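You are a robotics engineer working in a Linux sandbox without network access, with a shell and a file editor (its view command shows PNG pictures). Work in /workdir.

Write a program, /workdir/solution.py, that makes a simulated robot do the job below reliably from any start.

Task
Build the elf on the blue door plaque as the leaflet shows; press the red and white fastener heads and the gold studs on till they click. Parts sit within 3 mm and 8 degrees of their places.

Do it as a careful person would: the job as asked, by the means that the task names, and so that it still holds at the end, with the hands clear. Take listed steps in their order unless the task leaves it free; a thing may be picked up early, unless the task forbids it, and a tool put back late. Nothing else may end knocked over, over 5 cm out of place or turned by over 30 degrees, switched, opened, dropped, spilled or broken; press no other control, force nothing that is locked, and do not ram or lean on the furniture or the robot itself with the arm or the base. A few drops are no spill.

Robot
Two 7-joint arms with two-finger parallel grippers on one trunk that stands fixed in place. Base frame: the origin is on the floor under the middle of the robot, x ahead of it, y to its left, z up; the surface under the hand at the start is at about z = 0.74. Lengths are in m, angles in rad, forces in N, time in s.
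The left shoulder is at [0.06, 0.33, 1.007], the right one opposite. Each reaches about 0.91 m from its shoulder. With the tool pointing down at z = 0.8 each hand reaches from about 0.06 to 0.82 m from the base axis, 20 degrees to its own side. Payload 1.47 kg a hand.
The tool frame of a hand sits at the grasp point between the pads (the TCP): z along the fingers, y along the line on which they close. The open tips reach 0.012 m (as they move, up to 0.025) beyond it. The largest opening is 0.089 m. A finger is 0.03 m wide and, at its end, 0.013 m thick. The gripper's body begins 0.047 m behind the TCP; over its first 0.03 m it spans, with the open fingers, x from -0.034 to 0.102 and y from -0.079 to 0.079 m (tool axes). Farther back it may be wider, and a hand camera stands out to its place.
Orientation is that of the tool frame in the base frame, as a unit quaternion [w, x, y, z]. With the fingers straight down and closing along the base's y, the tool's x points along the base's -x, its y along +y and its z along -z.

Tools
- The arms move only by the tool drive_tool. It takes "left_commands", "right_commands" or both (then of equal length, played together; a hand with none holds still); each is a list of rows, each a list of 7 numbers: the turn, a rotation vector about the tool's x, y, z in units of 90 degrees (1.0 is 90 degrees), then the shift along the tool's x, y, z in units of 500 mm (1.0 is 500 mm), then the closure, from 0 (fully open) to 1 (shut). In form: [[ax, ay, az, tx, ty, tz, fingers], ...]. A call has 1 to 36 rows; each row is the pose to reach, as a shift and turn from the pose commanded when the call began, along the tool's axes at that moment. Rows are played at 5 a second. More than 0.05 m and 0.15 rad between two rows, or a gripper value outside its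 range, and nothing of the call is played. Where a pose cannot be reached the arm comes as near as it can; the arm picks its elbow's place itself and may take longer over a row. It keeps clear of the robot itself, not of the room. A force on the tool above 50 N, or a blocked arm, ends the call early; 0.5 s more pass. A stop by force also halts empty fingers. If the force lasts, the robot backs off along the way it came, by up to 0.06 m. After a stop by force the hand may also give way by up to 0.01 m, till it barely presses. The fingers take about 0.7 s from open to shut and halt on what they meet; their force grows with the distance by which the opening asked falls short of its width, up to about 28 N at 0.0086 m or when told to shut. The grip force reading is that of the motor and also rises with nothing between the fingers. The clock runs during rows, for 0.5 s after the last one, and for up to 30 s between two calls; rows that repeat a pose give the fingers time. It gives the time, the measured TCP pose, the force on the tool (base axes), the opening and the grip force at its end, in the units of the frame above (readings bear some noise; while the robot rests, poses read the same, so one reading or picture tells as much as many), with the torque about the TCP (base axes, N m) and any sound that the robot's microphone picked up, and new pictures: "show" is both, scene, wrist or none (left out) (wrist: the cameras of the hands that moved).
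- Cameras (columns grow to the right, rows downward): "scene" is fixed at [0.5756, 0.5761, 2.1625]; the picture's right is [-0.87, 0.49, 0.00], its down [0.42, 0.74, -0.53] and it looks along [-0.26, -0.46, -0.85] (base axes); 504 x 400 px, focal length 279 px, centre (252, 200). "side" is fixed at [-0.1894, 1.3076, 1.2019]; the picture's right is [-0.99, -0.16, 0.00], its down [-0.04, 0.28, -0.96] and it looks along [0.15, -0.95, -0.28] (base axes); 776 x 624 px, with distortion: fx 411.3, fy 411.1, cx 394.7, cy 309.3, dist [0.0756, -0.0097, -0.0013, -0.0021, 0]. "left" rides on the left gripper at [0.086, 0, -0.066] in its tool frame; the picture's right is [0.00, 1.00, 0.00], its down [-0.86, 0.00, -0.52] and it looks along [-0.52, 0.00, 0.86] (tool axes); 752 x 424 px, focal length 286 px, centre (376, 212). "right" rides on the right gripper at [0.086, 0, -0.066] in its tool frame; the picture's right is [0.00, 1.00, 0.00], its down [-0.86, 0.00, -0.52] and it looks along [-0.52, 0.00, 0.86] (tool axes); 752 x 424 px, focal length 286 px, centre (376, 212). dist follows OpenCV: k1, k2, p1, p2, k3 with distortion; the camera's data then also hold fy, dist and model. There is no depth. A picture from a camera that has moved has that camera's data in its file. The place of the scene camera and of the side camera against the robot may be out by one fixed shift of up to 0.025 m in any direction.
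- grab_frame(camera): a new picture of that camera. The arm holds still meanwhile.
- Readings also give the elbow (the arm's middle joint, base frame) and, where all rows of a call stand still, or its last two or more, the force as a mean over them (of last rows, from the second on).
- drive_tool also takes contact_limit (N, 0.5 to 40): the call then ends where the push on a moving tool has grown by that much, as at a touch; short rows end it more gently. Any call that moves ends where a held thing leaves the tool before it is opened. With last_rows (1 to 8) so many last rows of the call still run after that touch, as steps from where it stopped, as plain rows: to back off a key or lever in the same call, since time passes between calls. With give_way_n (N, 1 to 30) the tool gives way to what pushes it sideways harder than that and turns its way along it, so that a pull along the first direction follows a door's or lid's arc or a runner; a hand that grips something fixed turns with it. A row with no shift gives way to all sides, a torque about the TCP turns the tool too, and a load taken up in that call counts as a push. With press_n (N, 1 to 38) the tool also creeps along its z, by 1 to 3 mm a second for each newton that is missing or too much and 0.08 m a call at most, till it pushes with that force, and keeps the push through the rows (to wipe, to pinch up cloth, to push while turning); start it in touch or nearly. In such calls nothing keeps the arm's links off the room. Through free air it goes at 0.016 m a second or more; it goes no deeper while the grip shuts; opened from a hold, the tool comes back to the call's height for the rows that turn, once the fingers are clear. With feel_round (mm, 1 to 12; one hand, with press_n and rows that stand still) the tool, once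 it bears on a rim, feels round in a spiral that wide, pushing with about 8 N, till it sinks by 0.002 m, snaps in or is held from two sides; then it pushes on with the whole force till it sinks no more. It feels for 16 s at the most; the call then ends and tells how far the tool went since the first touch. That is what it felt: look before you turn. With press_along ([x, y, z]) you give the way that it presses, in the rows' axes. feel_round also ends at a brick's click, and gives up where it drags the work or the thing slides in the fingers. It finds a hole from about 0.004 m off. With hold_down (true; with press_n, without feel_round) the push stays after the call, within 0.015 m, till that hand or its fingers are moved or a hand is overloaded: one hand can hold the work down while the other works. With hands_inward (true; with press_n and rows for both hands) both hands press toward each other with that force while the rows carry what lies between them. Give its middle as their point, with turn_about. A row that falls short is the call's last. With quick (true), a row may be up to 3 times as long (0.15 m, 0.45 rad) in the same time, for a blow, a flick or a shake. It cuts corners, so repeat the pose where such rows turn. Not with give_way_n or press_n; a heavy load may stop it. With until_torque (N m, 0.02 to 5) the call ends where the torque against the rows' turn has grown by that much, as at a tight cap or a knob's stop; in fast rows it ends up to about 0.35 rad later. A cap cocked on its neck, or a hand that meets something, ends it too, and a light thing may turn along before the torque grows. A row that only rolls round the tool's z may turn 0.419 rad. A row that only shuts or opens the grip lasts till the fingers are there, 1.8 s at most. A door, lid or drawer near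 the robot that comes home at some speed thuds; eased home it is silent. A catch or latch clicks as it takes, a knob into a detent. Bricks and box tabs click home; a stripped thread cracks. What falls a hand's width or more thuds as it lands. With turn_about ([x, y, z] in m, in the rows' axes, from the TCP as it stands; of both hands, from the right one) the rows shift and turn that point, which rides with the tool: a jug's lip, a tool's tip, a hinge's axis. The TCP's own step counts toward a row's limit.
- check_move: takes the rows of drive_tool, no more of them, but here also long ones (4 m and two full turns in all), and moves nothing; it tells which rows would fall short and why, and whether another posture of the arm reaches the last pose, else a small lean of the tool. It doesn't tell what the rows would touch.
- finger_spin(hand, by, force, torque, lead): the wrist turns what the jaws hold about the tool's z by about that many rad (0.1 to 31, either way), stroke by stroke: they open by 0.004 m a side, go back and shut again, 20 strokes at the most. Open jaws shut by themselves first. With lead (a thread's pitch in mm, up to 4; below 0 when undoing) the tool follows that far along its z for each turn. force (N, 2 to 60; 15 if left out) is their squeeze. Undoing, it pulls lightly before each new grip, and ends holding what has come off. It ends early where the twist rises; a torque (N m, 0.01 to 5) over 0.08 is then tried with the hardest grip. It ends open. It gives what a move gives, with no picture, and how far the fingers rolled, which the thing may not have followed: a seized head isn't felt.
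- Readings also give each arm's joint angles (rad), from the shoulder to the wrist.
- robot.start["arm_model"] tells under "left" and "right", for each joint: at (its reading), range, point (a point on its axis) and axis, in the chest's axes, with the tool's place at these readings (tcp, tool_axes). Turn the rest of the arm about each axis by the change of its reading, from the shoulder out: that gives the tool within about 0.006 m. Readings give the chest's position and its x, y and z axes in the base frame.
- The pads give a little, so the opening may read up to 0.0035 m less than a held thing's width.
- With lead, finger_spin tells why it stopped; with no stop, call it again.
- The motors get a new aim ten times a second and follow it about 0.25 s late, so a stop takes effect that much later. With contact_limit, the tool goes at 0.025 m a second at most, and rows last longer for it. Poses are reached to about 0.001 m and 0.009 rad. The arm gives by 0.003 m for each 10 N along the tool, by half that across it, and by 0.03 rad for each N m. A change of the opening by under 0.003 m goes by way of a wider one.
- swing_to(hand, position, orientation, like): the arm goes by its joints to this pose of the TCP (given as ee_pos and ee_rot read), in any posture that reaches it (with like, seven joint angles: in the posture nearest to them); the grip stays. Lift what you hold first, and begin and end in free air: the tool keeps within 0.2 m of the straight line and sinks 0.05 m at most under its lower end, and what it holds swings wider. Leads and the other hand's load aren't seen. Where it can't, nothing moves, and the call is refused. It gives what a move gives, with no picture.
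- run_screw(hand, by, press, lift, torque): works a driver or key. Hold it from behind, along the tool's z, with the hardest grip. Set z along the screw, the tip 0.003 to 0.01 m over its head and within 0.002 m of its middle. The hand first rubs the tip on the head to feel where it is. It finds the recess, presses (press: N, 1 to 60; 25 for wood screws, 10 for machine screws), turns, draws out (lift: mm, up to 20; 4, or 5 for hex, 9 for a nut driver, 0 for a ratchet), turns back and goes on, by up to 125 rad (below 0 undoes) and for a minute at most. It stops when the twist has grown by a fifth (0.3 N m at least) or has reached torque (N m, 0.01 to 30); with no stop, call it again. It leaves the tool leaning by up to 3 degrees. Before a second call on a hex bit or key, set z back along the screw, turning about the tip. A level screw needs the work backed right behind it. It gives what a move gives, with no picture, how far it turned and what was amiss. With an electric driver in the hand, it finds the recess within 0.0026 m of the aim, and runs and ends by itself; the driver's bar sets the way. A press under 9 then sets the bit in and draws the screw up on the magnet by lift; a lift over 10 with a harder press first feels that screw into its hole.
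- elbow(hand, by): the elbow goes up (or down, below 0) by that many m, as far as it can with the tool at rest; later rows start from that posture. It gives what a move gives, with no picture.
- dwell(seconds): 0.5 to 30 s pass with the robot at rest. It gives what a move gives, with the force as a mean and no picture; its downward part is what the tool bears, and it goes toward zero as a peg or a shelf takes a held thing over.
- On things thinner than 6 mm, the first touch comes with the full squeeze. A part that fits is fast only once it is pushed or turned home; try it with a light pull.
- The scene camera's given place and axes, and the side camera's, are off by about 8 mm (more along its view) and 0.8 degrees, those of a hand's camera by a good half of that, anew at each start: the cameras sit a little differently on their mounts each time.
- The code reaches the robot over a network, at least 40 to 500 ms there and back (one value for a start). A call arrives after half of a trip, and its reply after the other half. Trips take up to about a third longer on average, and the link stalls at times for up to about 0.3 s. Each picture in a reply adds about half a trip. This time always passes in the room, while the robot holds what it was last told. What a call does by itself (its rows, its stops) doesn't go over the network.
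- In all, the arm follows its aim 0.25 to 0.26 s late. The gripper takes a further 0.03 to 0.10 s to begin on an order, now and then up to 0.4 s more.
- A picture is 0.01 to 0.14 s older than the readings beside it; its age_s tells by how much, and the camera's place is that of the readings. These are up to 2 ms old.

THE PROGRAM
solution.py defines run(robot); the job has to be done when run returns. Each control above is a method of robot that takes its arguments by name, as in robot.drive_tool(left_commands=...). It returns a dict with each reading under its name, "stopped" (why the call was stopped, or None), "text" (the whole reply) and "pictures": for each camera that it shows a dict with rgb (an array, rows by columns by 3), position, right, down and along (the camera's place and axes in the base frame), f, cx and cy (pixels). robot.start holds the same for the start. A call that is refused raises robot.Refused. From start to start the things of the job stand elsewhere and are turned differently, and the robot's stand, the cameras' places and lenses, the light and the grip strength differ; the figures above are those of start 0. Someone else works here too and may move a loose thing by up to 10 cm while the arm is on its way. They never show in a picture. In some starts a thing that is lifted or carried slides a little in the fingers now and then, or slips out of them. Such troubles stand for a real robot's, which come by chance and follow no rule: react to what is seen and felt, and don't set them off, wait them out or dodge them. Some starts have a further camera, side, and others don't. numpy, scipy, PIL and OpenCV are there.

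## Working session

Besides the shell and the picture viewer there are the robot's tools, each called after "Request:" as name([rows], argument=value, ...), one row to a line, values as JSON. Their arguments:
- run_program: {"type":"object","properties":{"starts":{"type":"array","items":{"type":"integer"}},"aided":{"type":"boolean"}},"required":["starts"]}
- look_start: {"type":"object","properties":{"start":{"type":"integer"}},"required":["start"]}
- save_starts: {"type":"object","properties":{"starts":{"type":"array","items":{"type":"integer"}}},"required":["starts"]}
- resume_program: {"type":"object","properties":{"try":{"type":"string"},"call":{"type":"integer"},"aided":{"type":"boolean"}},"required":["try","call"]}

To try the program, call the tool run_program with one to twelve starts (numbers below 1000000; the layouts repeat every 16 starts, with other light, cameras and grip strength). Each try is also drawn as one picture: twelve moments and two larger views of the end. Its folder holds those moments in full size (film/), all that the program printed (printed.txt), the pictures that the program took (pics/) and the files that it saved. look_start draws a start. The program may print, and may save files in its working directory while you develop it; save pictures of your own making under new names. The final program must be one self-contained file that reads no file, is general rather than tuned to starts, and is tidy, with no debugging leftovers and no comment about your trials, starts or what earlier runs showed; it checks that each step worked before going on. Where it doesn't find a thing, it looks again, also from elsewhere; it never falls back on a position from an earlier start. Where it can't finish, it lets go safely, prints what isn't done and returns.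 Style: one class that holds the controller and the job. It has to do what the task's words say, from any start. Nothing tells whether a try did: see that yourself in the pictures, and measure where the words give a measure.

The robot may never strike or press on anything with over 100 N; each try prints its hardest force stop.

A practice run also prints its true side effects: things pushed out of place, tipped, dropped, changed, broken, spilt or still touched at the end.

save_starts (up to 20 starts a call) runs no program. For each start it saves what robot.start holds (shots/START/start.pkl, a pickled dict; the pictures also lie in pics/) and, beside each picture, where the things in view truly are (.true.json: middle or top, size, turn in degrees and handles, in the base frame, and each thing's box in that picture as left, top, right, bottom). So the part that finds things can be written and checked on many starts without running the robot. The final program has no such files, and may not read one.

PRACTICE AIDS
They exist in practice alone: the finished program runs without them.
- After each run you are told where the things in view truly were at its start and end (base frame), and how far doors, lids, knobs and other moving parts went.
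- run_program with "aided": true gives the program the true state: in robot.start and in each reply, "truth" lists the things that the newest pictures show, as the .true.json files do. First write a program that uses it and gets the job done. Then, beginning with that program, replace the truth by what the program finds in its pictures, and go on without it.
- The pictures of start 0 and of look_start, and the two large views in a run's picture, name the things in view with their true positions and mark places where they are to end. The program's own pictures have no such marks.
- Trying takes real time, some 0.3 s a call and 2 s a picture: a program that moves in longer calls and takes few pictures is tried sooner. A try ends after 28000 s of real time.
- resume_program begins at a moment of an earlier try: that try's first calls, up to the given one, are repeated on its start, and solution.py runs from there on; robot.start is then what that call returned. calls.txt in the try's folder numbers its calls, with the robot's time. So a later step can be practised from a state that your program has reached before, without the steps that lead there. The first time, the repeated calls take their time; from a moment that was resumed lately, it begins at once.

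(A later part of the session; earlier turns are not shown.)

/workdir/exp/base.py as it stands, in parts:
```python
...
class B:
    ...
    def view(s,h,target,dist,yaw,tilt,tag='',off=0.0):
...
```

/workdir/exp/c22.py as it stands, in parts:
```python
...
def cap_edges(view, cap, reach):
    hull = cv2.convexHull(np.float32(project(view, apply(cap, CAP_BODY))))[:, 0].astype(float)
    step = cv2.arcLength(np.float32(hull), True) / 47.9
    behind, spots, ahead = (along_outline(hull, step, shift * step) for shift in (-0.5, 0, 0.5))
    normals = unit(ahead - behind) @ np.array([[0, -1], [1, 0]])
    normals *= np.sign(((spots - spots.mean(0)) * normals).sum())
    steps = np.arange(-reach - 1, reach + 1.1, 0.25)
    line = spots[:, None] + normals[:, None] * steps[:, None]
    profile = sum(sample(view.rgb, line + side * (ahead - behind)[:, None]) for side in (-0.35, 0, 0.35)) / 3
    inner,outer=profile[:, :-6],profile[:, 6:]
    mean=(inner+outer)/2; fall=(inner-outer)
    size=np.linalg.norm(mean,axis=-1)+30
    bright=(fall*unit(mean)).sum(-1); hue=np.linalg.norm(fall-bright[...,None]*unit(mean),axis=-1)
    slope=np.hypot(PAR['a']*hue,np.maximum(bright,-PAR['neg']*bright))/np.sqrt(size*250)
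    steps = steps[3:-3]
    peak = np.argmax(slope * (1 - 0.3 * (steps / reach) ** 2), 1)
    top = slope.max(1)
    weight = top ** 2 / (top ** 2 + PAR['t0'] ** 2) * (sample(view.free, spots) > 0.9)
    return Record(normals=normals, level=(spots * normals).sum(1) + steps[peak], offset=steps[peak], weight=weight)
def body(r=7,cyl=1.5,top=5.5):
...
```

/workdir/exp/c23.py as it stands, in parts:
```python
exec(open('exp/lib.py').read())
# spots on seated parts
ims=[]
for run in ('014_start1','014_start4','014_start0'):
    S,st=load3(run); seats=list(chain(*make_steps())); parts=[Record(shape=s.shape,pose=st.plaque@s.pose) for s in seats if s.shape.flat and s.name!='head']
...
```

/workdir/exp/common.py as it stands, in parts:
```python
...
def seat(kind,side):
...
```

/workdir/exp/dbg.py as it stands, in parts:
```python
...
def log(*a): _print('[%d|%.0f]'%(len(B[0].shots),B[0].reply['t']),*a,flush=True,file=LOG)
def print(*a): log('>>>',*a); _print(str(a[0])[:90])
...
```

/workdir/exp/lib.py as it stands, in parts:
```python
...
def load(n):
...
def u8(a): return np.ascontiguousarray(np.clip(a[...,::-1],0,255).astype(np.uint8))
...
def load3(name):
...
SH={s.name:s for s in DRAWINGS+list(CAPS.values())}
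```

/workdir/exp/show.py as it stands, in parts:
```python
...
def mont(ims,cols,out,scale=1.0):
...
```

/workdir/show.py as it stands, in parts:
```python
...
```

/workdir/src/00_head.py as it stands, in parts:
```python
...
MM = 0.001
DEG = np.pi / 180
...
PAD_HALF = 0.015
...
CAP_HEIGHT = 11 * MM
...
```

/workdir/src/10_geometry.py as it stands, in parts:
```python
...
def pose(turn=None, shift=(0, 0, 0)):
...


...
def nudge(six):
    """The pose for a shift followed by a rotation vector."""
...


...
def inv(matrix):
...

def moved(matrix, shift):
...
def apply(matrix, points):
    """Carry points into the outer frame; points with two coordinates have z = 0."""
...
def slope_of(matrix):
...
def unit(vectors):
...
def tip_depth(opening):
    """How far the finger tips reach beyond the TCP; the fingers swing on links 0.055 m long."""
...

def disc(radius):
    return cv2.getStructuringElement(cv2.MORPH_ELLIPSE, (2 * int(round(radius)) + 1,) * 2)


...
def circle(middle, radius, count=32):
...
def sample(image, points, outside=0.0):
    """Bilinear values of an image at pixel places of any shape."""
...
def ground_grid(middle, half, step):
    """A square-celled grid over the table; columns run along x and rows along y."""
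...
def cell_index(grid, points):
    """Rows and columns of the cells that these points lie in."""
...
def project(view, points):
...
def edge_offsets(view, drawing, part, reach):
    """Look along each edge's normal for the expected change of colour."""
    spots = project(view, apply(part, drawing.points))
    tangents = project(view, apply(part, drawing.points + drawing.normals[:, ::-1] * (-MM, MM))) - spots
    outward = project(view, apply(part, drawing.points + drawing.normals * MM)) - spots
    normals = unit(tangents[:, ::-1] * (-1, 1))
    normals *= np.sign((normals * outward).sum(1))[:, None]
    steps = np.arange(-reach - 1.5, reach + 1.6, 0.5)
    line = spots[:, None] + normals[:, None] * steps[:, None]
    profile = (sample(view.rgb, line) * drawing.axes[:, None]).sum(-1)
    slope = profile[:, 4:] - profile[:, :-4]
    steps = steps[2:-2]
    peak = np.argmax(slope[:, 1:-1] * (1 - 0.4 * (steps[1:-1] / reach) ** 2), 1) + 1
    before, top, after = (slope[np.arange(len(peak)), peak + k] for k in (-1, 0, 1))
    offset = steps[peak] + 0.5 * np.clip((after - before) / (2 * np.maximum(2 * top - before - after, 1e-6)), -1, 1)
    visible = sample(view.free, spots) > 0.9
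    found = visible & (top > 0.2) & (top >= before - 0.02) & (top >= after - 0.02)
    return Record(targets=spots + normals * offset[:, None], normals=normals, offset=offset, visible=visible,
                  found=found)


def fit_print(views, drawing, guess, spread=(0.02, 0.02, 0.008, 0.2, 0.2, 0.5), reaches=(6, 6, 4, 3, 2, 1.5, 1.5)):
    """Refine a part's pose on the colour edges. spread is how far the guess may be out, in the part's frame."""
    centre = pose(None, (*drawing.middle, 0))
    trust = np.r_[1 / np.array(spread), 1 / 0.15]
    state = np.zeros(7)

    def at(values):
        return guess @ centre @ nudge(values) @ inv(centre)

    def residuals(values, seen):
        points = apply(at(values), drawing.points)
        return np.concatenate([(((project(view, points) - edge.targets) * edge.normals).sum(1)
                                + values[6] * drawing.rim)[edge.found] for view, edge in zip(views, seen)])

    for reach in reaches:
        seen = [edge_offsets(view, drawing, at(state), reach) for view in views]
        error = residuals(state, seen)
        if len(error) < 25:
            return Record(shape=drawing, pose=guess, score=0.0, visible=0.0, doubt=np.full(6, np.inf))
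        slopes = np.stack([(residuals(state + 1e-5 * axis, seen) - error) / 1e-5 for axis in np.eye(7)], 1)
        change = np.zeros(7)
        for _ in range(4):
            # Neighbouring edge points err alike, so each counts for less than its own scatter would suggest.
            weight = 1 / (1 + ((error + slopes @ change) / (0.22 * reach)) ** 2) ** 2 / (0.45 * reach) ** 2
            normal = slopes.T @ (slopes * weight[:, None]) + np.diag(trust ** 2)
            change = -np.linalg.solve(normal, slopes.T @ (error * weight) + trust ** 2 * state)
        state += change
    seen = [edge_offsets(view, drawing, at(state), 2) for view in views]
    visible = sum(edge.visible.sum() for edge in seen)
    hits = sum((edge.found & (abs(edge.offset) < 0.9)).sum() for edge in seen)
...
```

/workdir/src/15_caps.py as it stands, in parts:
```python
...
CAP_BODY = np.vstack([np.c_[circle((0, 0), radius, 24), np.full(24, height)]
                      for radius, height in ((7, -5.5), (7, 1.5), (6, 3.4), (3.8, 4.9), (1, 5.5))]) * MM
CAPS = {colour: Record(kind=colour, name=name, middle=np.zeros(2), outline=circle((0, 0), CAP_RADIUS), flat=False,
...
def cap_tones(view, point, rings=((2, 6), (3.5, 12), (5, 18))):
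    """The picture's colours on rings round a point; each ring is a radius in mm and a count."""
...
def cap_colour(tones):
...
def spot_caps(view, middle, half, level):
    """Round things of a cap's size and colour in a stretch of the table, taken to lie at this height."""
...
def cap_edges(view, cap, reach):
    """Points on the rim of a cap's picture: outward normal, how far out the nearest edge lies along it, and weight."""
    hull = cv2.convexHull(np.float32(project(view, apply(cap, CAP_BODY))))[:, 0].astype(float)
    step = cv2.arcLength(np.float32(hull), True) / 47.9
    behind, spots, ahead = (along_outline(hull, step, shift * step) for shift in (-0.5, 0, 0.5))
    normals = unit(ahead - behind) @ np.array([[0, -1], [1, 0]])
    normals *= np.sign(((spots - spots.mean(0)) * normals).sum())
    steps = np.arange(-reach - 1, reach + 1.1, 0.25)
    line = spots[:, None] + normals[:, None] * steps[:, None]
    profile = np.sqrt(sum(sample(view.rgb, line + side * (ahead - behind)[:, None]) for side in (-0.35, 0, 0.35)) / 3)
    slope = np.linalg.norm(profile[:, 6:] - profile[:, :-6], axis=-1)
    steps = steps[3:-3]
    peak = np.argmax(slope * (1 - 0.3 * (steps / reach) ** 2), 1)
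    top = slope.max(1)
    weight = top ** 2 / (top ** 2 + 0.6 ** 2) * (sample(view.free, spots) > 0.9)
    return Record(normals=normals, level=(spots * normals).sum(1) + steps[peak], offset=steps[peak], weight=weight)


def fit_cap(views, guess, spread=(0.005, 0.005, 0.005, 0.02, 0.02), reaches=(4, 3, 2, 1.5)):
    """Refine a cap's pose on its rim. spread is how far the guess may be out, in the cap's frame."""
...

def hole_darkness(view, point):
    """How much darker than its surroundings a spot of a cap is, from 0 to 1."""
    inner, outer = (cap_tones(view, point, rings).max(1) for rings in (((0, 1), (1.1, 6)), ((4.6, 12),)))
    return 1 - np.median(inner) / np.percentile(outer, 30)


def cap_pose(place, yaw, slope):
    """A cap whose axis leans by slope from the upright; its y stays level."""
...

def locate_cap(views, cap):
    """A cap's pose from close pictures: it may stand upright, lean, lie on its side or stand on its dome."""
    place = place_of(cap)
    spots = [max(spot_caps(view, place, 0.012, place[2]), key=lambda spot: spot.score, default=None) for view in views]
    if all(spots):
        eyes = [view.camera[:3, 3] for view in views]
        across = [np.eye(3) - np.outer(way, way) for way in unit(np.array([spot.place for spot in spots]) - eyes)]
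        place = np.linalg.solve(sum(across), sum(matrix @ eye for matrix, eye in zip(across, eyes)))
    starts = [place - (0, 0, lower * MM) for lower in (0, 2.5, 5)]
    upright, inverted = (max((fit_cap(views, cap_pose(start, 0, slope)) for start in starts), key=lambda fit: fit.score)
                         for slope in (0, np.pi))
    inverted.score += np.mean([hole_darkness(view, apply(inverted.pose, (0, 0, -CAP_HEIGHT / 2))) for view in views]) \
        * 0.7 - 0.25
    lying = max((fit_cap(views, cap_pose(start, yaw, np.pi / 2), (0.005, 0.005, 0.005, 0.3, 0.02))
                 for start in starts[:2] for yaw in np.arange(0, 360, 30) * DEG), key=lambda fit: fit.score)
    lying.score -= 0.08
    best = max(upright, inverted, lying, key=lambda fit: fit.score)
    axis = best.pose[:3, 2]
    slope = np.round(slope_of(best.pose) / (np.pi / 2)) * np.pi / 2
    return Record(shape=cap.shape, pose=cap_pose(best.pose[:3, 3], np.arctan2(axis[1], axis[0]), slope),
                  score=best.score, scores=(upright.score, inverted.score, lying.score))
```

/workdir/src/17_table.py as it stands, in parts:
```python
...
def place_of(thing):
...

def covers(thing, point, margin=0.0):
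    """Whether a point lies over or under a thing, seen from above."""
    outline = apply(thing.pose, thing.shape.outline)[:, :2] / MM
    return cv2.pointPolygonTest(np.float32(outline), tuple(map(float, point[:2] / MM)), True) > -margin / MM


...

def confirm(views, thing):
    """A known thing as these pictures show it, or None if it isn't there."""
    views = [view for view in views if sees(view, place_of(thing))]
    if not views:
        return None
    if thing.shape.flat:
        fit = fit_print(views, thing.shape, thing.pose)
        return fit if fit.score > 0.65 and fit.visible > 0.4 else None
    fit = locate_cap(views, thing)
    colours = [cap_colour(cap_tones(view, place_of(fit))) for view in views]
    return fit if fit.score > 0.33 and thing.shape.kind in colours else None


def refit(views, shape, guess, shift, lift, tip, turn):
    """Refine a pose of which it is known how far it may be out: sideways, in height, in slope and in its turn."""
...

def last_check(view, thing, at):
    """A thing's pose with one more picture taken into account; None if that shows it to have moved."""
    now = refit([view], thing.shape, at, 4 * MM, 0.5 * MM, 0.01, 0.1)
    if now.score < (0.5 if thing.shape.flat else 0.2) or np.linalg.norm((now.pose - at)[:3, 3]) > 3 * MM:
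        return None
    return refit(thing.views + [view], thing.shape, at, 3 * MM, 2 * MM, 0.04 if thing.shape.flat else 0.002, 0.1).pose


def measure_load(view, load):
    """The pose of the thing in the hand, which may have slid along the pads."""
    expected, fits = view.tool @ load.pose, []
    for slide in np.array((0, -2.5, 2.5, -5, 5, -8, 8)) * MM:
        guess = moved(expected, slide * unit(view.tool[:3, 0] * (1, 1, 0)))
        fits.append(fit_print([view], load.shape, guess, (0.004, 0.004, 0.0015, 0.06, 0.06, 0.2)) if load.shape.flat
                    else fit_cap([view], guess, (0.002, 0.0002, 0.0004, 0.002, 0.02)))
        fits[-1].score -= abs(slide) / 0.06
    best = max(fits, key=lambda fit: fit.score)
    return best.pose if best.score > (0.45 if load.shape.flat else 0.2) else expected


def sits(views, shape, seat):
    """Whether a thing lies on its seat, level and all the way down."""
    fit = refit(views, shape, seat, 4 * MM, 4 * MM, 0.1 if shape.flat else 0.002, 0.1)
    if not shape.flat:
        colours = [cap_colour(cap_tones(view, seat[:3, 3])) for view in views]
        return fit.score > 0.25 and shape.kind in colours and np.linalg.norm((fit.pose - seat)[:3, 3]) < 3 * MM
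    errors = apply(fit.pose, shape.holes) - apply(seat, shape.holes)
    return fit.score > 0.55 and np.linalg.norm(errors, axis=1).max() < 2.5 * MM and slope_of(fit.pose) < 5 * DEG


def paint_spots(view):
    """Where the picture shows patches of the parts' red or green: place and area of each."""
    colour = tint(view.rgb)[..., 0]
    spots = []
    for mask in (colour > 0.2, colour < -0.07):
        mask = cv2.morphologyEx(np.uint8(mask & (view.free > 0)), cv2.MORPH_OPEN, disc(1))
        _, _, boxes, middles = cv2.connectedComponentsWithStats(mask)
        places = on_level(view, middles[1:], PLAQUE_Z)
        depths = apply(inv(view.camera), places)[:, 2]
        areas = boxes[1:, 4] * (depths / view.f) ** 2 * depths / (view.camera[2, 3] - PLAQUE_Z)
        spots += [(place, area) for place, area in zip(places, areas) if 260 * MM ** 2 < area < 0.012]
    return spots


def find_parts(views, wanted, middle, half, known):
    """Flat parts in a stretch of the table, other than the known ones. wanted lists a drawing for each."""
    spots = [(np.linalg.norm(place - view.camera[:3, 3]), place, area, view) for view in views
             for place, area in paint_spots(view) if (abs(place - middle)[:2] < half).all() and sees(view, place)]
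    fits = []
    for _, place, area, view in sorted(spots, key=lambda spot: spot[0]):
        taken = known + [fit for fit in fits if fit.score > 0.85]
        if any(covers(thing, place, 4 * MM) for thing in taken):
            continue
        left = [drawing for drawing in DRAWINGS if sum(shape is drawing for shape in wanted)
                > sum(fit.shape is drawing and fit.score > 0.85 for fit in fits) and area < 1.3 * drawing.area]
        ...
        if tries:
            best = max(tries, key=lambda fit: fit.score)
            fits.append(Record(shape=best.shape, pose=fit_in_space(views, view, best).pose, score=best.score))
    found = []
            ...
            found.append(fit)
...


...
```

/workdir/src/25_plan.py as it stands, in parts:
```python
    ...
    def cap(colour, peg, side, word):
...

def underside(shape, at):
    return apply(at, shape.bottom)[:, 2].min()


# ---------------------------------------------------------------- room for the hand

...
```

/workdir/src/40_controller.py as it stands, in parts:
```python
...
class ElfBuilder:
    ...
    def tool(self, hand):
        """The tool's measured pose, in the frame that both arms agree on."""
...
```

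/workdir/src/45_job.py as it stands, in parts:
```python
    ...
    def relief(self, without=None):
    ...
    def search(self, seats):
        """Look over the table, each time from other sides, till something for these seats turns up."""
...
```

View /workdir/v/a.png

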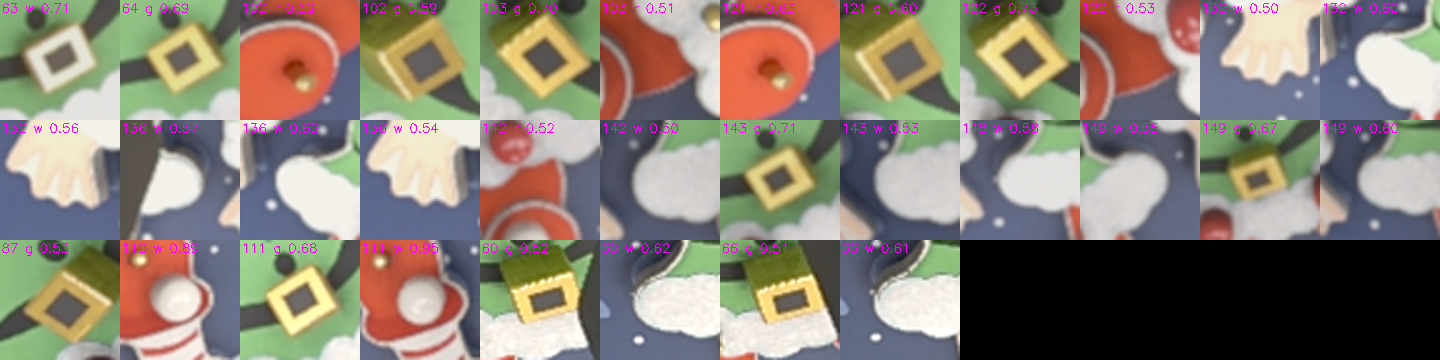

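```bash
cd /workdir && cp -r src /tmp/src_014 && python3 - <<'E'
import re
def sub(f,a,b,n=1):
    s=open(f).read(); assert s.count(a)>=1,(f,a); s=s.replace(a,b) if n==0 else s.replace(a,b,n); open(f,'w').write(s)
f='src/15_caps.py'
sub(f,"((7, -5.5), (7, 1.5), (6, 3.4), (3.8, 4.9), (1, 5.5))","((6.7, -5.5), (6.7, 1.8), (5.7, 3.6), (3.6, 5), (1, 5.5))")
s=open(f).read()
a=s.index("    profile = np.sqrt(sum(sample"); b=s.index("    return Record(normals=normals, level=")
s=s[:a]+'''    profile = sum(sample(view.rgb, line + side * (ahead - behind)[:, None]) for side in (-0.35, 0, 0.35)) / 3
    fall, mean = profile[:, :-6] - profile[:, 6:], (profile[:, :-6] + profile[:, 6:]) / 2
    darker = (fall * unit(mean)).sum(-1)
    hue = np.linalg.norm(fall - darker[..., None] * unit(mean), axis=-1)
    # The edge of a cap's shadow changes no hue and is brighter outside, so it counts for little.
    slope = np.hypot(5 * hue, np.maximum(darker, -0.2 * darker)) / np.sqrt(np.linalg.norm(mean, axis=-1) + 30)
    steps = steps[3:-3]
    peak = np.argmax(slope * (1 - 0.3 * (steps / reach) ** 2), 1)
    top = slope.max(1)
    weight = top ** 2 / (top ** 2 + 0.8 ** 2) * (sample(view.free, spots) > 0.9)
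'''+s[b:]
a=s.index("def locate_cap")
s=s[:a]+'''def locate_cap(views, cap, relief):
    """A cap's pose from close pictures: it may stand upright, lie on its side or stand on its dome."""
    place = place_of(cap)
    spots = [max(spot_caps(view, place, 0.012, place[2]), key=lambda spot: spot.score, default=None) for view in views]
    eyes = np.array([view.camera[:3, 3] for view in views])
    if all(spots) and len(spots) > 1:
        across = [np.eye(3) - np.outer(way, way) for way in unit(np.array([spot.place for spot in spots]) - eyes)]
        place = np.linalg.solve(sum(across), sum(matrix @ eye for matrix, eye in zip(across, eyes)))
    starts = [place - (0, 0, lower * MM) for lower in (0, 2.5, 5)]
    upright, inverted = (best_of(fit_cap(views, cap_pose(start, 0, slope)) for start in starts) for slope in (0, np.pi))
    socket = apply(inverted.pose, (0, 0, -CAP_HEIGHT / 2))
    inverted.score += 0.7 * np.mean([hole_darkness(view, socket) for view in views]) - 0.25
    lying = best_of(fit_cap(views, cap_pose(start, yaw, np.pi / 2), (0.005, 0.005, 0.005, 0.3, 0.02))
                    for start in starts[:2] for yaw in np.arange(0, 360, 30) * DEG)
    lying.score -= 0.08
    best = best_of((upright, inverted, lying))
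    place, axis = best.pose[:3, 3], best.pose[:3, 2]
    at = cap_pose(place, np.arctan2(axis[1], axis[0]), np.round(slope_of(best.pose) / (np.pi / 2)) * np.pi / 2)
    # The height of what it rests on is known better than the pictures tell it.
    sink = relief.widened[2][cell_index(relief.grid, place)] - underside(cap.shape, at)
    if -5.5 * MM < sink < 4 * MM:
        sight = place - eyes.mean(0)
        at = refit(views, cap.shape, moved(at, sight * sink / sight[2]), 3 * MM, 0.05 * MM, 0.002, 0).pose
    return Record(shape=cap.shape, pose=at, score=best.score)
'''
open(f,'w').write(s)
sub('src/10_geometry.py',"def disc(radius):","def best_of(fits):\n    return max(fits, key=lambda fit: fit.score)\n\n\ndef disc(radius):")
f='src/17_table.py'
sub(f,"def covers(thing","def underside(shape, at):\n    return apply(at, shape.bottom)[:, 2].min()\n\n\ndef covers(thing")
sub('src/25_plan.py',"def underside(shape, at):\n    return apply(at, shape.bottom)[:, 2].min()\n\n\n","")
sub(f,"def confirm(views, thing):","def confirm(views, thing, relief=None):")
sub(f,"locate_cap(views, thing)","locate_cap(views, thing, relief)")
sub(f,"            best = max(tries, key=lambda fit: fit.score)\n","            best = best_of(tries)\n")
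s=open(f).read()
a=s.index("def last_check"); b=s.index("def paint_spots")
s=s[:a]+'''def last_check(view, thing, at):
    """A thing's pose with one more picture taken into account; None if that shows it to have moved."""
    now = refit([view], thing.shape, at, 4 * MM, 0.3 * MM, 0.01, 0.1)
    if now.score < (0.5 if thing.shape.flat else 0.25) or np.linalg.norm((now.pose - at)[:3, 3]) > 3 * MM:
        return None
    lift, tip = (2 * MM, 0.04) if thing.shape.flat else (0.05 * MM, 0.002)
    return refit(thing.views + [view], thing.shape, at, 3 * MM, lift, tip, 0.1).pose


def measure_load(view, load):
    """The pose of the thing in the hand, which may have slid along the pads; one picture can't tell its height."""
    expected, fits = view.tool @ load.pose, []
    unmasked = Record(**{**vars(view), "free": np.ones_like(view.free)})
    for slide in np.array((0, -2, 2, -4, 4, -6, 6, -8, 8)) * MM:
        guess = moved(expected, slide * unit(view.tool[:3, 0] * (1, 1, 0)))
        fits.append(refit([view], load.shape, guess, 4 * MM, 0.1 * MM, 0.06, 0.2) if load.shape.flat
                    else refit([unmasked], load.shape, guess, 1.5 * MM, 0.05 * MM, 0.01, 0))
        fits[-1].score -= abs(slide) / 0.08
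    best = best_of(fits)
    return best.pose if best.score > (0.45 if load.shape.flat else 0.3) else expected


def sits(views, shape, seat):
    """Whether a thing lies on its seat; a flat part must also be level and all the way down."""
    if not shape.flat:
        return shape.kind in [cap_colour(cap_tones(view, seat[:3, 3])) for view in views]
    fit = refit(views, shape, seat, 4 * MM, 4 * MM, 0.1, 0.1)
    errors = apply(fit.pose, shape.holes) - apply(seat, shape.holes)
    return fit.score > 0.55 and np.linalg.norm(errors, axis=1).max() < 2.5 * MM and slope_of(fit.pose) < 5 * DEG


'''+s[b:]
open(f,'w').write(s)
E
cat > exp/c24.py <<'E'
exec(open('exp/lib.py').read())
import re
ims=[]
for run in ('014_start1','014_start4'):
  S,st=load3(run); L=open(st.dir+'/log.txt').read().split('\n')
  for k in st.notes:
    if k['what']!='load' or SH[k['name']].flat: continue
    v=S[k['n']-1]; sh=SH[k['name']]; load=Record(shape=sh,pose=inv(v.tool)@k['fit']); r=measure_load(v,load)
    un=Record(**{**vars(v), "free": np.ones_like(v.free)}); sc=refit([un],sh,r,1e-5,1e-5,1e-4,0).score
    ln=[l for l in L if l.startswith('[%d|'%k['n']) and 'drive [1,' in l][-1]
    e=re.search(r'err \[([^\]]*)\]',ln).group(1)
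    print(k['n'],k['name'][:3],'%.2f'%sc,'pred tool shift',(k['fit']-r)[:3,3]*1e3,'| end',e,'snap' in ln,'  tool',v.tool[:3,:3].T@(r-k['fit'])[:3,3]*1e3)
    R=30; s=3.5; u=np.int32(project(v,r[:3,3])+.5); big=cv2.copyMakeBorder(u8(v.rgb**.7*5.3),200,200,200,200,0)
    im=cv2.resize(big[u[1]-R+200:u[1]+R+200,u[0]-R+200:u[0]+R+200],None,fx=s,fy=s,interpolation=cv2.INTER_CUBIC)
    for q in (cv2.convexHull(np.float32(project(v,apply(r,CAP_BODY))))[:,0]-u+R+.5)*s-.5: cv2.circle(im,tuple(np.int32(q+.5)),1,(0,255,255),-1)
    cv2.putText(im,'%d'%k['n'],(1,12),0,.45,(0,255,0)); ims.append(im)
mont(ims,7,'v/a.png')
E
./py exp/c24.py
```

```text
69 whi 0.42 pred tool shift [ 0.23 -0.85  0.01] | end 0.5 0.2 3.7 True   tool [-0.45  0.75  0.01]
73 whi 0.31 pred tool shift [0.22 1.19 0.  ] | end -1.3  0.5  4.2 True   tool [-1.19 -0.23  0.  ]
77 gol 0.50 pred tool shift [-1.4   5.46  0.  ] | end 0.1 0.4 6.8 False   tool [-5.47  1.37 -0.02]
78 gol 0.37 pred tool shift [-0.88 -0.77  0.  ] | end 0.5 0.9 6.4 False   tool [0.76 0.89 0.  ]
79 gol 0.48 pred tool shift [-1.35  5.43 -0.01] | end -0.2  0.2  1.1 True   tool [-5.44  1.32 -0.02]
83 gol 0.67 pred tool shift [-0.83  0.48 -0.  ] | end -1.1  0.1  2.6 True   tool [0.24 0.93 0.  ]
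95 red 0.59 pred tool shift [-1.53  1.74  0.02] | end 0.5 0.3 8.5 False   tool [-1.95  1.02 -0.71]
96 red 0.54 pred tool shift [-1.72  1.18  0.  ] | end -1.6  1.4  2.7 True   tool [-1.49  1.35 -0.54]
100 red 0.52 pred tool shift [-2.46  1.46  0.  ] | end 0.8 0.8 9.9 False   tool [-2.78  0.68 -0.  ]
101 red 0.53 pred tool shift [-2.33  0.99 -0.  ] | end 0.6 0.2 9.7 False   tool [-2.36  0.93 -0.  ]
102 red 0.55 pred tool shift [-2.11  1.18 -0.  ] | end 1.  0.8 9.4 False   tool [-2.33  0.64  0.  ]
106 red 0.41 pred tool shift [ 0.36 -0.43  0.  ] | end -0.1 -1.   5.1 True   tool [0.56 0.05 0.  ]
110 red 0.48 pred tool shift [-0.52  1.02  0.  ] | end -0.2  1.1  4.4 True   tool [-1.01  0.51  0.17]
119 whi 0.50 pred tool shift [-0.61 -0.49 -0.01] | end  0.3 -0.7  9.8 False   tool [ 0.09 -0.78 -0.01]
120 whi 0.55 pred tool shift [-0.61 -0.39 -0.  ] | end  0.1 -0.1  6.6 False   tool [ 0.16 -0.71 -0.  ]
121 whi 0.54 pred tool shift [-0.55 -0.26 -0.  ] | end  0.7  0.3 10.2 False   tool [ 0.21 -0.58 -0.  ]
125 whi 0.40 pred tool shift [-0.29  1.07  0.  ] | end -0.5  0.5  3.8 True   tool [0.55 0.96 0.  ]
129 whi 0.40 pred tool shift [-1.01  0.02 -0.  ] | end -0.5  0.1  4.2 True   tool [-0.03  1.01 -0.01]
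142 red 0.71 pred tool shift [ 0.38 -0.3  -0.  ] | end 0.3 0.  2.3 True   tool [-0.04 -0.48 -0.03]
65 red 0.52 pred tool shift [-0.1   0.06 -0.  ] | end -0.3  0.2  2.9 True   tool [0.03 0.12 0.  ]
69 red 0.61 pred tool shift [-0.48  0.02  0.  ] | end -0.2 -0.4  2.9 True   tool [-0.36  0.32  0.  ]
78 gol 0.60 pred tool shift [-0.8   0.13  0.  ] | end -1.7  0.6  3.2 True   tool [-0.16  0.79 -0.  ]
87 whi 0.39 pred tool shift [ 0.23  0.83 -0.  ] | end  0.6 -0.6  3.2 True   tool [0.57 0.64 0.  ]
95 gol 0.63 pred tool shift [ 0.49 -0.53 -0.  ] | end 0.9 0.2 4.  True   tool [-0.31  0.6  -0.26]
103 whi 0.45 pred tool shift [-0.96  0.48 -0.  ] | end  0.  -0.5  3.5 True   tool [ 0.51 -0.94 -0.09]
107 red 0.66 pred tool shift [-0.6   0.32 -0.  ] | end  0.5 -0.4  2.8 True   tool [-0.    0.68 -0.  ]
```

View /workdir/v/a.png

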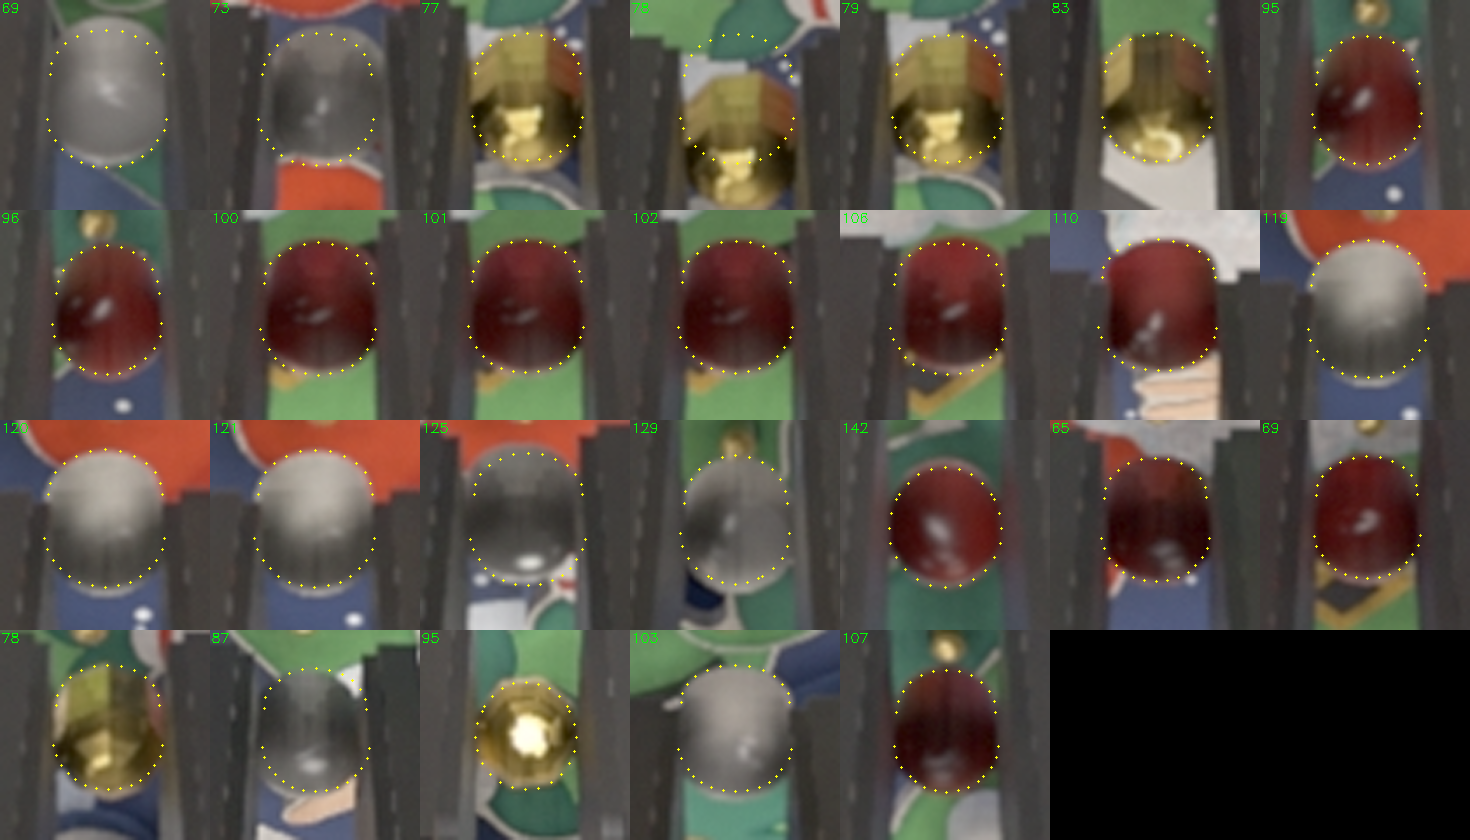

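```bash
cd /workdir && python3 - <<'E'
def sub(f,a,b):
    s=open(f).read(); assert s.count(a)==1,(f,a,s.count(a)); open(f,'w').write(s.replace(a,b))
f='src/15_caps.py'
sub(f,"((6.7, -5.5), (6.7, 1.8), (5.7, 3.6), (3.6, 5), (1, 5.5))","((6.9, -5.5), (6.9, 1.8), (5.9, 3.6), (3.7, 5), (1, 5.5))")
s=open(f).read()
a=s.index("    weight = top ** 2 /"); b=s.index("def hole_darkness")
s=s[:a]+'''    visible = sample(view.free, spots) > 0.9
    return Record(normals=normals, level=(spots * normals).sum(1) + steps[peak], offset=steps[peak], visible=visible,
                  weight=top ** 2 / (top ** 2 + 0.8 ** 2) * visible)


def fit_cap(views, guess, spread=(0.005, 0.005, 0.005, 0.02, 0.02)):
    """Refine a cap's pose on its rim. spread is how far the guess may be out, in the cap's frame."""
    # The last unknown is by how many pixels blur makes the rim swell.
    trust, state = 1 / np.r_[spread, 0.15], np.zeros(6)

    def at(values):
        return guess @ nudge(np.r_[values[:5], 0])

    def residuals(values, seen):
        body = apply(at(values), CAP_BODY)
        return np.concatenate([(project(view, body) @ edge.normals.T).max(0) + values[5] - edge.level
                               for view, edge in zip(views, seen)])

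    for reach in (4, 3, 2, 1.5):
        seen = [cap_edges(view, at(state), reach) for view in views]
        error, strength = residuals(state, seen), np.concatenate([edge.weight for edge in seen])
        slopes = np.stack([(residuals(state + step * axis, seen) - error) / step
                           for step, axis in zip((1e-4, 1e-4, 1e-4, 0.02, 0.02, 1), np.eye(6))], 1)
        change = np.zeros(6)
        for _ in range(4):
            weight = strength / (1 + ((error + slopes @ change) / (0.35 * reach)) ** 2) ** 2 / (0.6 * reach) ** 2
            normal = slopes.T @ (slopes * weight[:, None]) + np.diag(trust ** 2)
            change = -np.linalg.solve(normal, slopes.T @ (error * weight) + trust ** 2 * state)
        state += change
    seen = [cap_edges(view, at(state), 2.5) for view in views]
    hits = sum((edge.weight * np.exp(-((edge.offset - state[5]) / 0.8) ** 2)).sum() for edge in seen)
    return Record(pose=at(state), score=hits / max(sum(edge.visible.sum() for edge in seen), 24 * len(views)))


'''+s[b:]
open(f,'w').write(s)
f='src/17_table.py'
sub(f,'''    unmasked = Record(**{**vars(view), "free": np.ones_like(view.free)})
''','''    if not load.shape.flat:
        # Only a cap's front and back stand out between the pads.
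        left, right = (project(view, expected[:3, 3] + side * 5.6 * MM * view.tool[:3, 1])[0] for side in (-1, 1))
        view.free = np.zeros_like(view.free)
        view.free[:, int(left):int(right) + 2] = 1
''')
sub(f,"refit([unmasked],","refit([view],")
E
sed -i 's/un=Record(\*\*{\*\*vars(v), "free": np.ones_like(v.free)})/un=v/' exp/c24.py; ./py exp/c24.py
cat > exp/c25.py <<'E'
exec(open('exp/lib.py').read())
D=pickle.load(open('exp/capset.pkl','rb')); E={}
g=ground_grid((.6,0),.7,.05)
for i,d in enumerate(D):
    th=Record(shape=SH[d['name']],pose=d['guess']); f=locate_cap(d['views'],th,Record(grid=g,widened=[0,0,np.zeros(g.shape)]))
    e=f.pose[2,3]*1e3-d['level']; sl=round(slope_of(f.pose)/DEG)
    if abs(e)>2.5 or sl!=d['slope'] or f.score<.45 or i in(28,68): print(i,d['name'][:3],'%.1f %.2f'%(e,f.score),sl,d['slope'])
    if i not in {28,68,25,37,41,55,87,98}: E.setdefault(d['name'][:3],[]).append((e,f.score))
for k,v in E.items(): print(k,np.mean(v,0),np.std(v,0))
E
./py exp/c25.py
```

```text
69 whi 0.43 pred tool shift [ 1.53  0.55 -0.  ] | end 0.5 0.2 3.7 True   tool [ 1.47  0.71 -0.01]
73 whi 0.06 pred tool shift [-0.  0.  0.] | end -1.3  0.5  4.2 True   tool [-0.  0.  0.]
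77 gol 0.59 pred tool shift [-1.18  6.01  0.  ] | end 0.1 0.4 6.8 False   tool [-6.02  1.15 -0.02]
78 gol 0.58 pred tool shift [-1.14  6.4   0.  ] | end 0.5 0.9 6.4 False   tool [-6.41  1.07 -0.02]
79 gol 0.53 pred tool shift [-1.12  6.36 -0.  ] | end -0.2  0.2  1.1 True   tool [-6.37  1.07 -0.02]
83 gol 0.68 pred tool shift [-0.7  0.4 -0. ] | end -1.1  0.1  2.6 True   tool [0.21 0.78 0.  ]
95 red 0.63 pred tool shift [-2.27  1.77  0.  ] | end 0.5 0.3 8.5 False   tool [-2.16  1.73 -0.81]
96 red 0.66 pred tool shift [-2.44  1.31  0.  ] | end -1.6  1.4  2.7 True   tool [-1.79  2.01 -0.65]
100 red 0.65 pred tool shift [-2.86  0.81  0.01] | end 0.8 0.8 9.9 False   tool [-2.6   1.43 -0.  ]
101 red 0.68 pred tool shift [-2.87  0.51 -0.  ] | end 0.6 0.2 9.7 False   tool [-2.41  1.65 -0.  ]
102 red 0.67 pred tool shift [-2.69  0.75 -0.01] | end 1.  0.8 9.4 False   tool [-2.45  1.35 -0.  ]
106 red 0.54 pred tool shift [-0.12 -1.87  0.  ] | end -0.1 -1.   5.1 True   tool [1.22 1.41 0.  ]
110 red 0.48 pred tool shift [-1.23  1.58  0.  ] | end -0.2  1.1  4.4 True   tool [-1.57  1.21  0.26]
119 whi 0.55 pred tool shift [-0.35 -0.57 -0.  ] | end  0.3 -0.7  9.8 False   tool [-0.15 -0.65 -0.  ]
120 whi 0.56 pred tool shift [-0.34 -0.54 -0.  ] | end  0.1 -0.1  6.6 False   tool [-0.13 -0.62 -0.  ]
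121 whi 0.56 pred tool shift [-0.3  -0.38 -0.  ] | end  0.7  0.3 10.2 False   tool [-0.05 -0.48 -0.  ]
125 whi 0.57 pred tool shift [-1.86  0.43 -0.  ] | end -0.5  0.5  3.8 True   tool [ 1.91 -0.07  0.01]
129 whi 0.47 pred tool shift [-1.09  0.28 -0.  ] | end -0.5  0.1  4.2 True   tool [-0.27  1.09 -0.1 ]
142 red 0.78 pred tool shift [ 0.52 -0.28 -0.  ] | end 0.3 0.  2.3 True   tool [-0.13 -0.56 -0.11]
65 red 0.60 pred tool shift [0.13 0.06 0.  ] | end -0.3  0.2  2.9 True   tool [-0.13 -0.06 -0.  ]
69 red 0.63 pred tool shift [-0.75  0.06  0.  ] | end -0.2 -0.4  2.9 True   tool [-0.59  0.47 -0.  ]
78 gol 0.61 pred tool shift [-0.81  0.27  0.  ] | end -1.7  0.6  3.2 True   tool [-0.3  0.8 -0. ]
87 whi 0.55 pred tool shift [-0.75 -0.54  0.  ] | end  0.6 -0.6  3.2 True   tool [-0.05 -0.92  0.  ]
95 gol 0.66 pred tool shift [ 0.85 -0.08 -0.  ] | end 0.9 0.2 4.  True   tool [0.08 0.85 0.06]
103 whi 0.53 pred tool shift [-0.75  0.24 -0.  ] | end  0.  -0.5  3.5 True   tool [ 0.27 -0.73 -0.04]
107 red 0.80 pred tool shift [-0.83  0.53 -0.  ] | end  0.5 -0.4  2.8 True   tool [-0.08  0.98 -0.02]
0 whi 1.1 0.38 0 0
2 gol -2.2 0.57 90 0
4 red -4.3 0.55 0 0
10 whi 4.5 0.68 0 0
16 red -5.0 0.58 0 0
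28 whi -4.9 0.19 0 90
30 whi 4.2 0.71 0 0
54 whi 4.9 0.64 0 0
55 red -2.6 0.63 0 0
61 gol -2.8 0.46 0 0
67 whi 0.2 0.41 0 0
68 whi -0.9 0.55 180 180
87 whi 6.8 0.78 0 0
94 whi -2.1 0.45 0 0
98 gol -5.2 0.81 0 0
whi [1.32 0.65] [1.23 0.13]
gol [0.03 0.77] [0.91 0.11]
red [0.07 0.78] [1.19 0.13]
```

View /workdir/v/a.png

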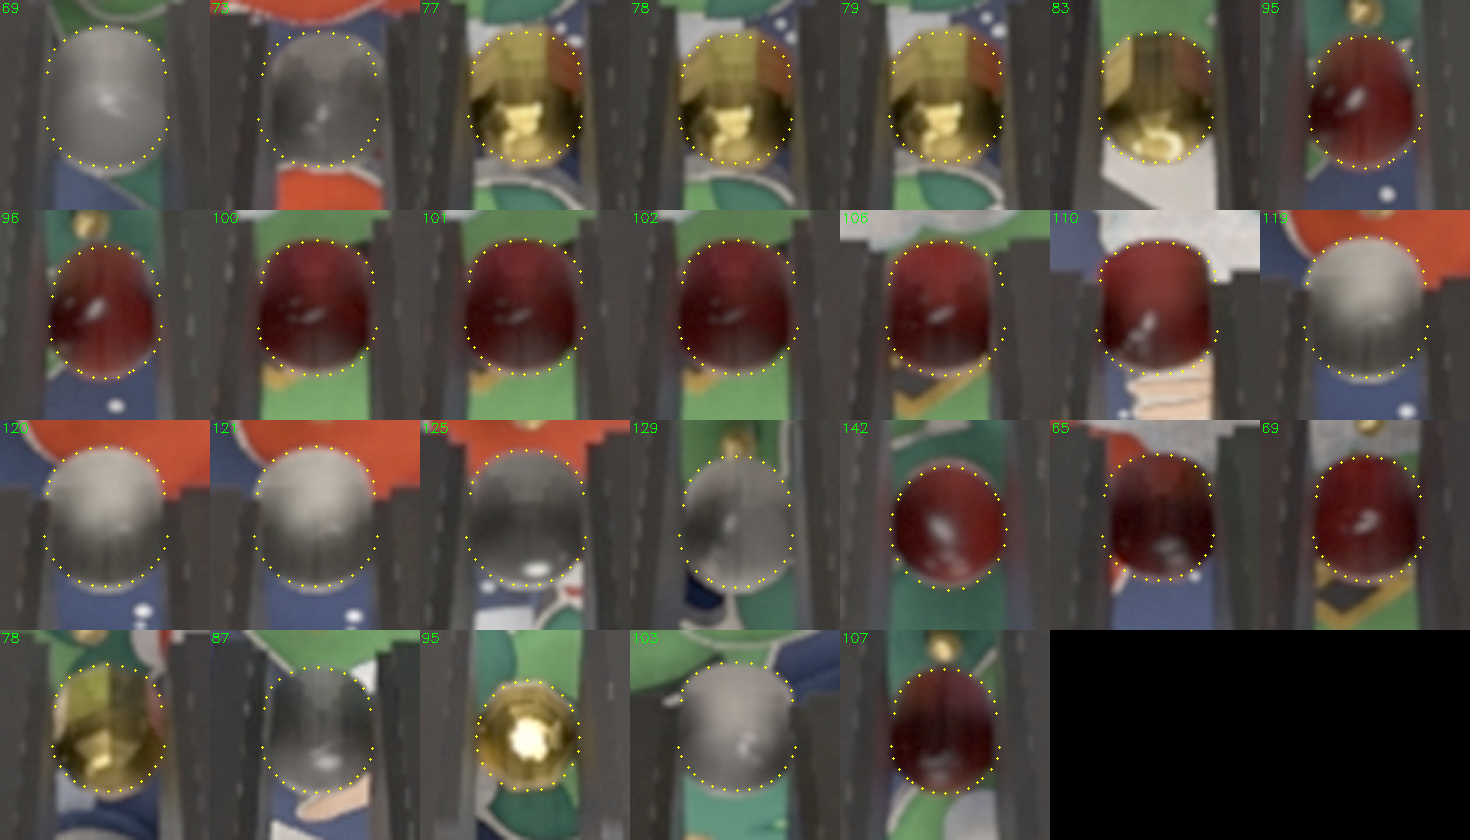

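```bash
cd /workdir && python3 - <<'E'
def sub(f,a,b):
    s=open(f).read(); assert s.count(a)==1,(f,a,s.count(a)); open(f,'w').write(s.replace(a,b))
f='src/17_table.py'
s=open(f).read()
a=s.index("def measure_load"); b=s.index("def sits")
s=s[:a]+'''def finger_middle(view):
    """How far beside the tool's axis the fingers have closed: the line about which their picture is symmetric."""
    step = 0.1 * MM
    across, back = np.meshgrid(np.arange(-260, 261) * step, np.arange(1, 22) * MM)
    points = np.dstack([np.full_like(back, PAD_HALF), across, tip_depth(view.opening) - back])
    shade = np.log(sample(view.rgb, project(view, apply(view.tool, points))).max(-1) + 20)
    edges = np.tanh(8 * (shade[:, 6:] - shade[:, :-6]))
    mirrored = [-(np.roll(edges, -shift, 1) * np.roll(edges, -shift, 1)[:, ::-1]).sum() for shift in range(-20, 21)]
    return (np.argmax(mirrored) - 20) * step


def measure_load(view, load):
    """The pose of the thing in the hand, which may have slid along the pads; one picture can't tell its height."""
    expected, across = view.tool @ load.pose, view.tool[:3, 1]
    if not load.shape.flat:
        expected = moved(expected, (finger_middle(view) - load.pose[1, 3]) * across)
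        # Only a cap's front and back stand out between the pads.
        left, right = (project(view, expected[:3, 3] + side * 5.6 * MM * across)[0] for side in (-1, 1))
        view.free = np.zeros_like(view.free)
        view.free[:, int(left):int(right) + 2] = 1
    fits = []
    for slide in np.array((0, -2, 2, -4, 4, -6, 6, -8, 8)) * MM:
        guess = moved(expected, slide * unit(view.tool[:3, 0] * (1, 1, 0)))
        fits.append(refit([view], load.shape, guess, 4 * MM, 0.1 * MM, 0.06, 0.2) if load.shape.flat
                    else fit_cap([view], guess, np.array((1.5, 0.05, 0.05, 5, 10)) * MM))
        fits[-1].score -= abs(slide) / 0.08
    best = best_of(fits)
    return best.pose if best.score > (0.45 if load.shape.flat else 0.3) else expected


'''+s[b:]
open(f,'w').write(s)
E
./py exp/c24.py | cut -c1-120
```

```text
69 whi 0.47 pred tool shift [ 0.51 -0.62 -0.  ] | end 0.5 0.2 3.7 True   tool [-0.09  0.8   0.  ]
73 whi 0.33 pred tool shift [-1.1  -0.05 -0.01] | end -1.3  0.5  4.2 True   tool [ 0.04  1.1  -0.  ]
77 gol 0.55 pred tool shift [-1.53  5.97  0.01] | end 0.1 0.4 6.8 False   tool [-5.98  1.5  -0.02]
78 gol 0.50 pred tool shift [-1.47  6.11  0.01] | end 0.5 0.9 6.4 False   tool [-6.13  1.4  -0.02]
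79 gol 0.50 pred tool shift [-1.45  6.08 -0.  ] | end -0.2  0.2  1.1 True   tool [-6.09  1.4  -0.02]
83 gol 0.75 pred tool shift [-0.81  0.54 -0.01] | end -1.1  0.1  2.6 True   tool [0.19 0.95 0.  ]
95 red 0.62 pred tool shift [-1.64  1.76  0.02] | end 0.5 0.3 8.5 False   tool [-2.    1.12 -0.73]
96 red 0.59 pred tool shift [-1.72  1.32 -0.  ] | end -1.6  1.4  2.7 True   tool [-1.62  1.32 -0.59]
100 red 0.67 pred tool shift [-2.68  1.24  0.  ] | end 0.8 0.8 9.9 False   tool [-2.78  1.   -0.  ]
101 red 0.63 pred tool shift [-2.7   0.97 -0.  ] | end 0.6 0.2 9.7 False   tool [-2.61  1.2  -0.  ]
102 red 0.61 pred tool shift [-2.33  1.02 -0.01] | end 1.  0.8 9.4 False   tool [-2.37  0.91 -0.  ]
106 red 0.67 pred tool shift [ 0.12 -1.24  0.  ] | end -0.1 -1.   5.1 True   tool [0.96 0.8  0.  ]
110 red 0.51 pred tool shift [-1.22  1.6   0.  ] | end -0.2  1.1  4.4 True   tool [-1.59  1.2   0.27]
119 whi 0.61 pred tool shift [-0.35 -0.54 -0.  ] | end  0.3 -0.7  9.8 False   tool [-0.13 -0.63 -0.  ]
120 whi 0.60 pred tool shift [-0.32 -0.44  0.  ] | end  0.1 -0.1  6.6 False   tool [-0.08 -0.54 -0.  ]
121 whi 0.60 pred tool shift [-0.32 -0.35  0.  ] | end  0.7  0.3 10.2 False   tool [-0.02 -0.47 -0.  ]
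125 whi 0.55 pred tool shift [-1.69  0.44  0.01] | end -0.5  0.5  3.8 True   tool [ 1.75 -0.01  0.02]
129 whi 0.43 pred tool shift [-1.41  1.29 -0.01] | end -0.5  0.1  4.2 True   tool [-1.22  1.4  -0.45]
142 red 0.72 pred tool shift [ 0.65 -0.41 -0.01] | end 0.3 0.  2.3 True   tool [-0.12 -0.75 -0.1 ]
65 red 0.52 pred tool shift [-0.12  0.65 -0.01] | end -0.3  0.2  2.9 True   tool [-0.39  0.53  0.  ]
69 red 0.55 pred tool shift [-0.5   0.23  0.  ] | end -0.2 -0.4  2.9 True   tool [-0.52  0.18  0.  ]
78 gol 0.64 pred tool shift [-0.9   0.13  0.01] | end -1.7  0.6  3.2 True   tool [-0.16  0.9  -0.  ]
87 whi 0.45 pred tool shift [-0.4  -0.31  0.  ] | end  0.6 -0.6  3.2 True   tool [-0.05 -0.51 -0.  ]
95 gol 0.61 pred tool shift [0.59 0.17 0.  ] | end 0.9 0.2 4.  True   tool [0.23 0.54 0.19]
103 whi 0.55 pred tool shift [-1.04  0.16 -0.01] | end  0.  -0.5  3.5 True   tool [ 0.2  -1.03 -0.03]
107 red 0.84 pred tool shift [-0.62  0.44  0.  ] | end  0.5 -0.4  2.8 True   tool [-0.1   0.76 -0.02]
```

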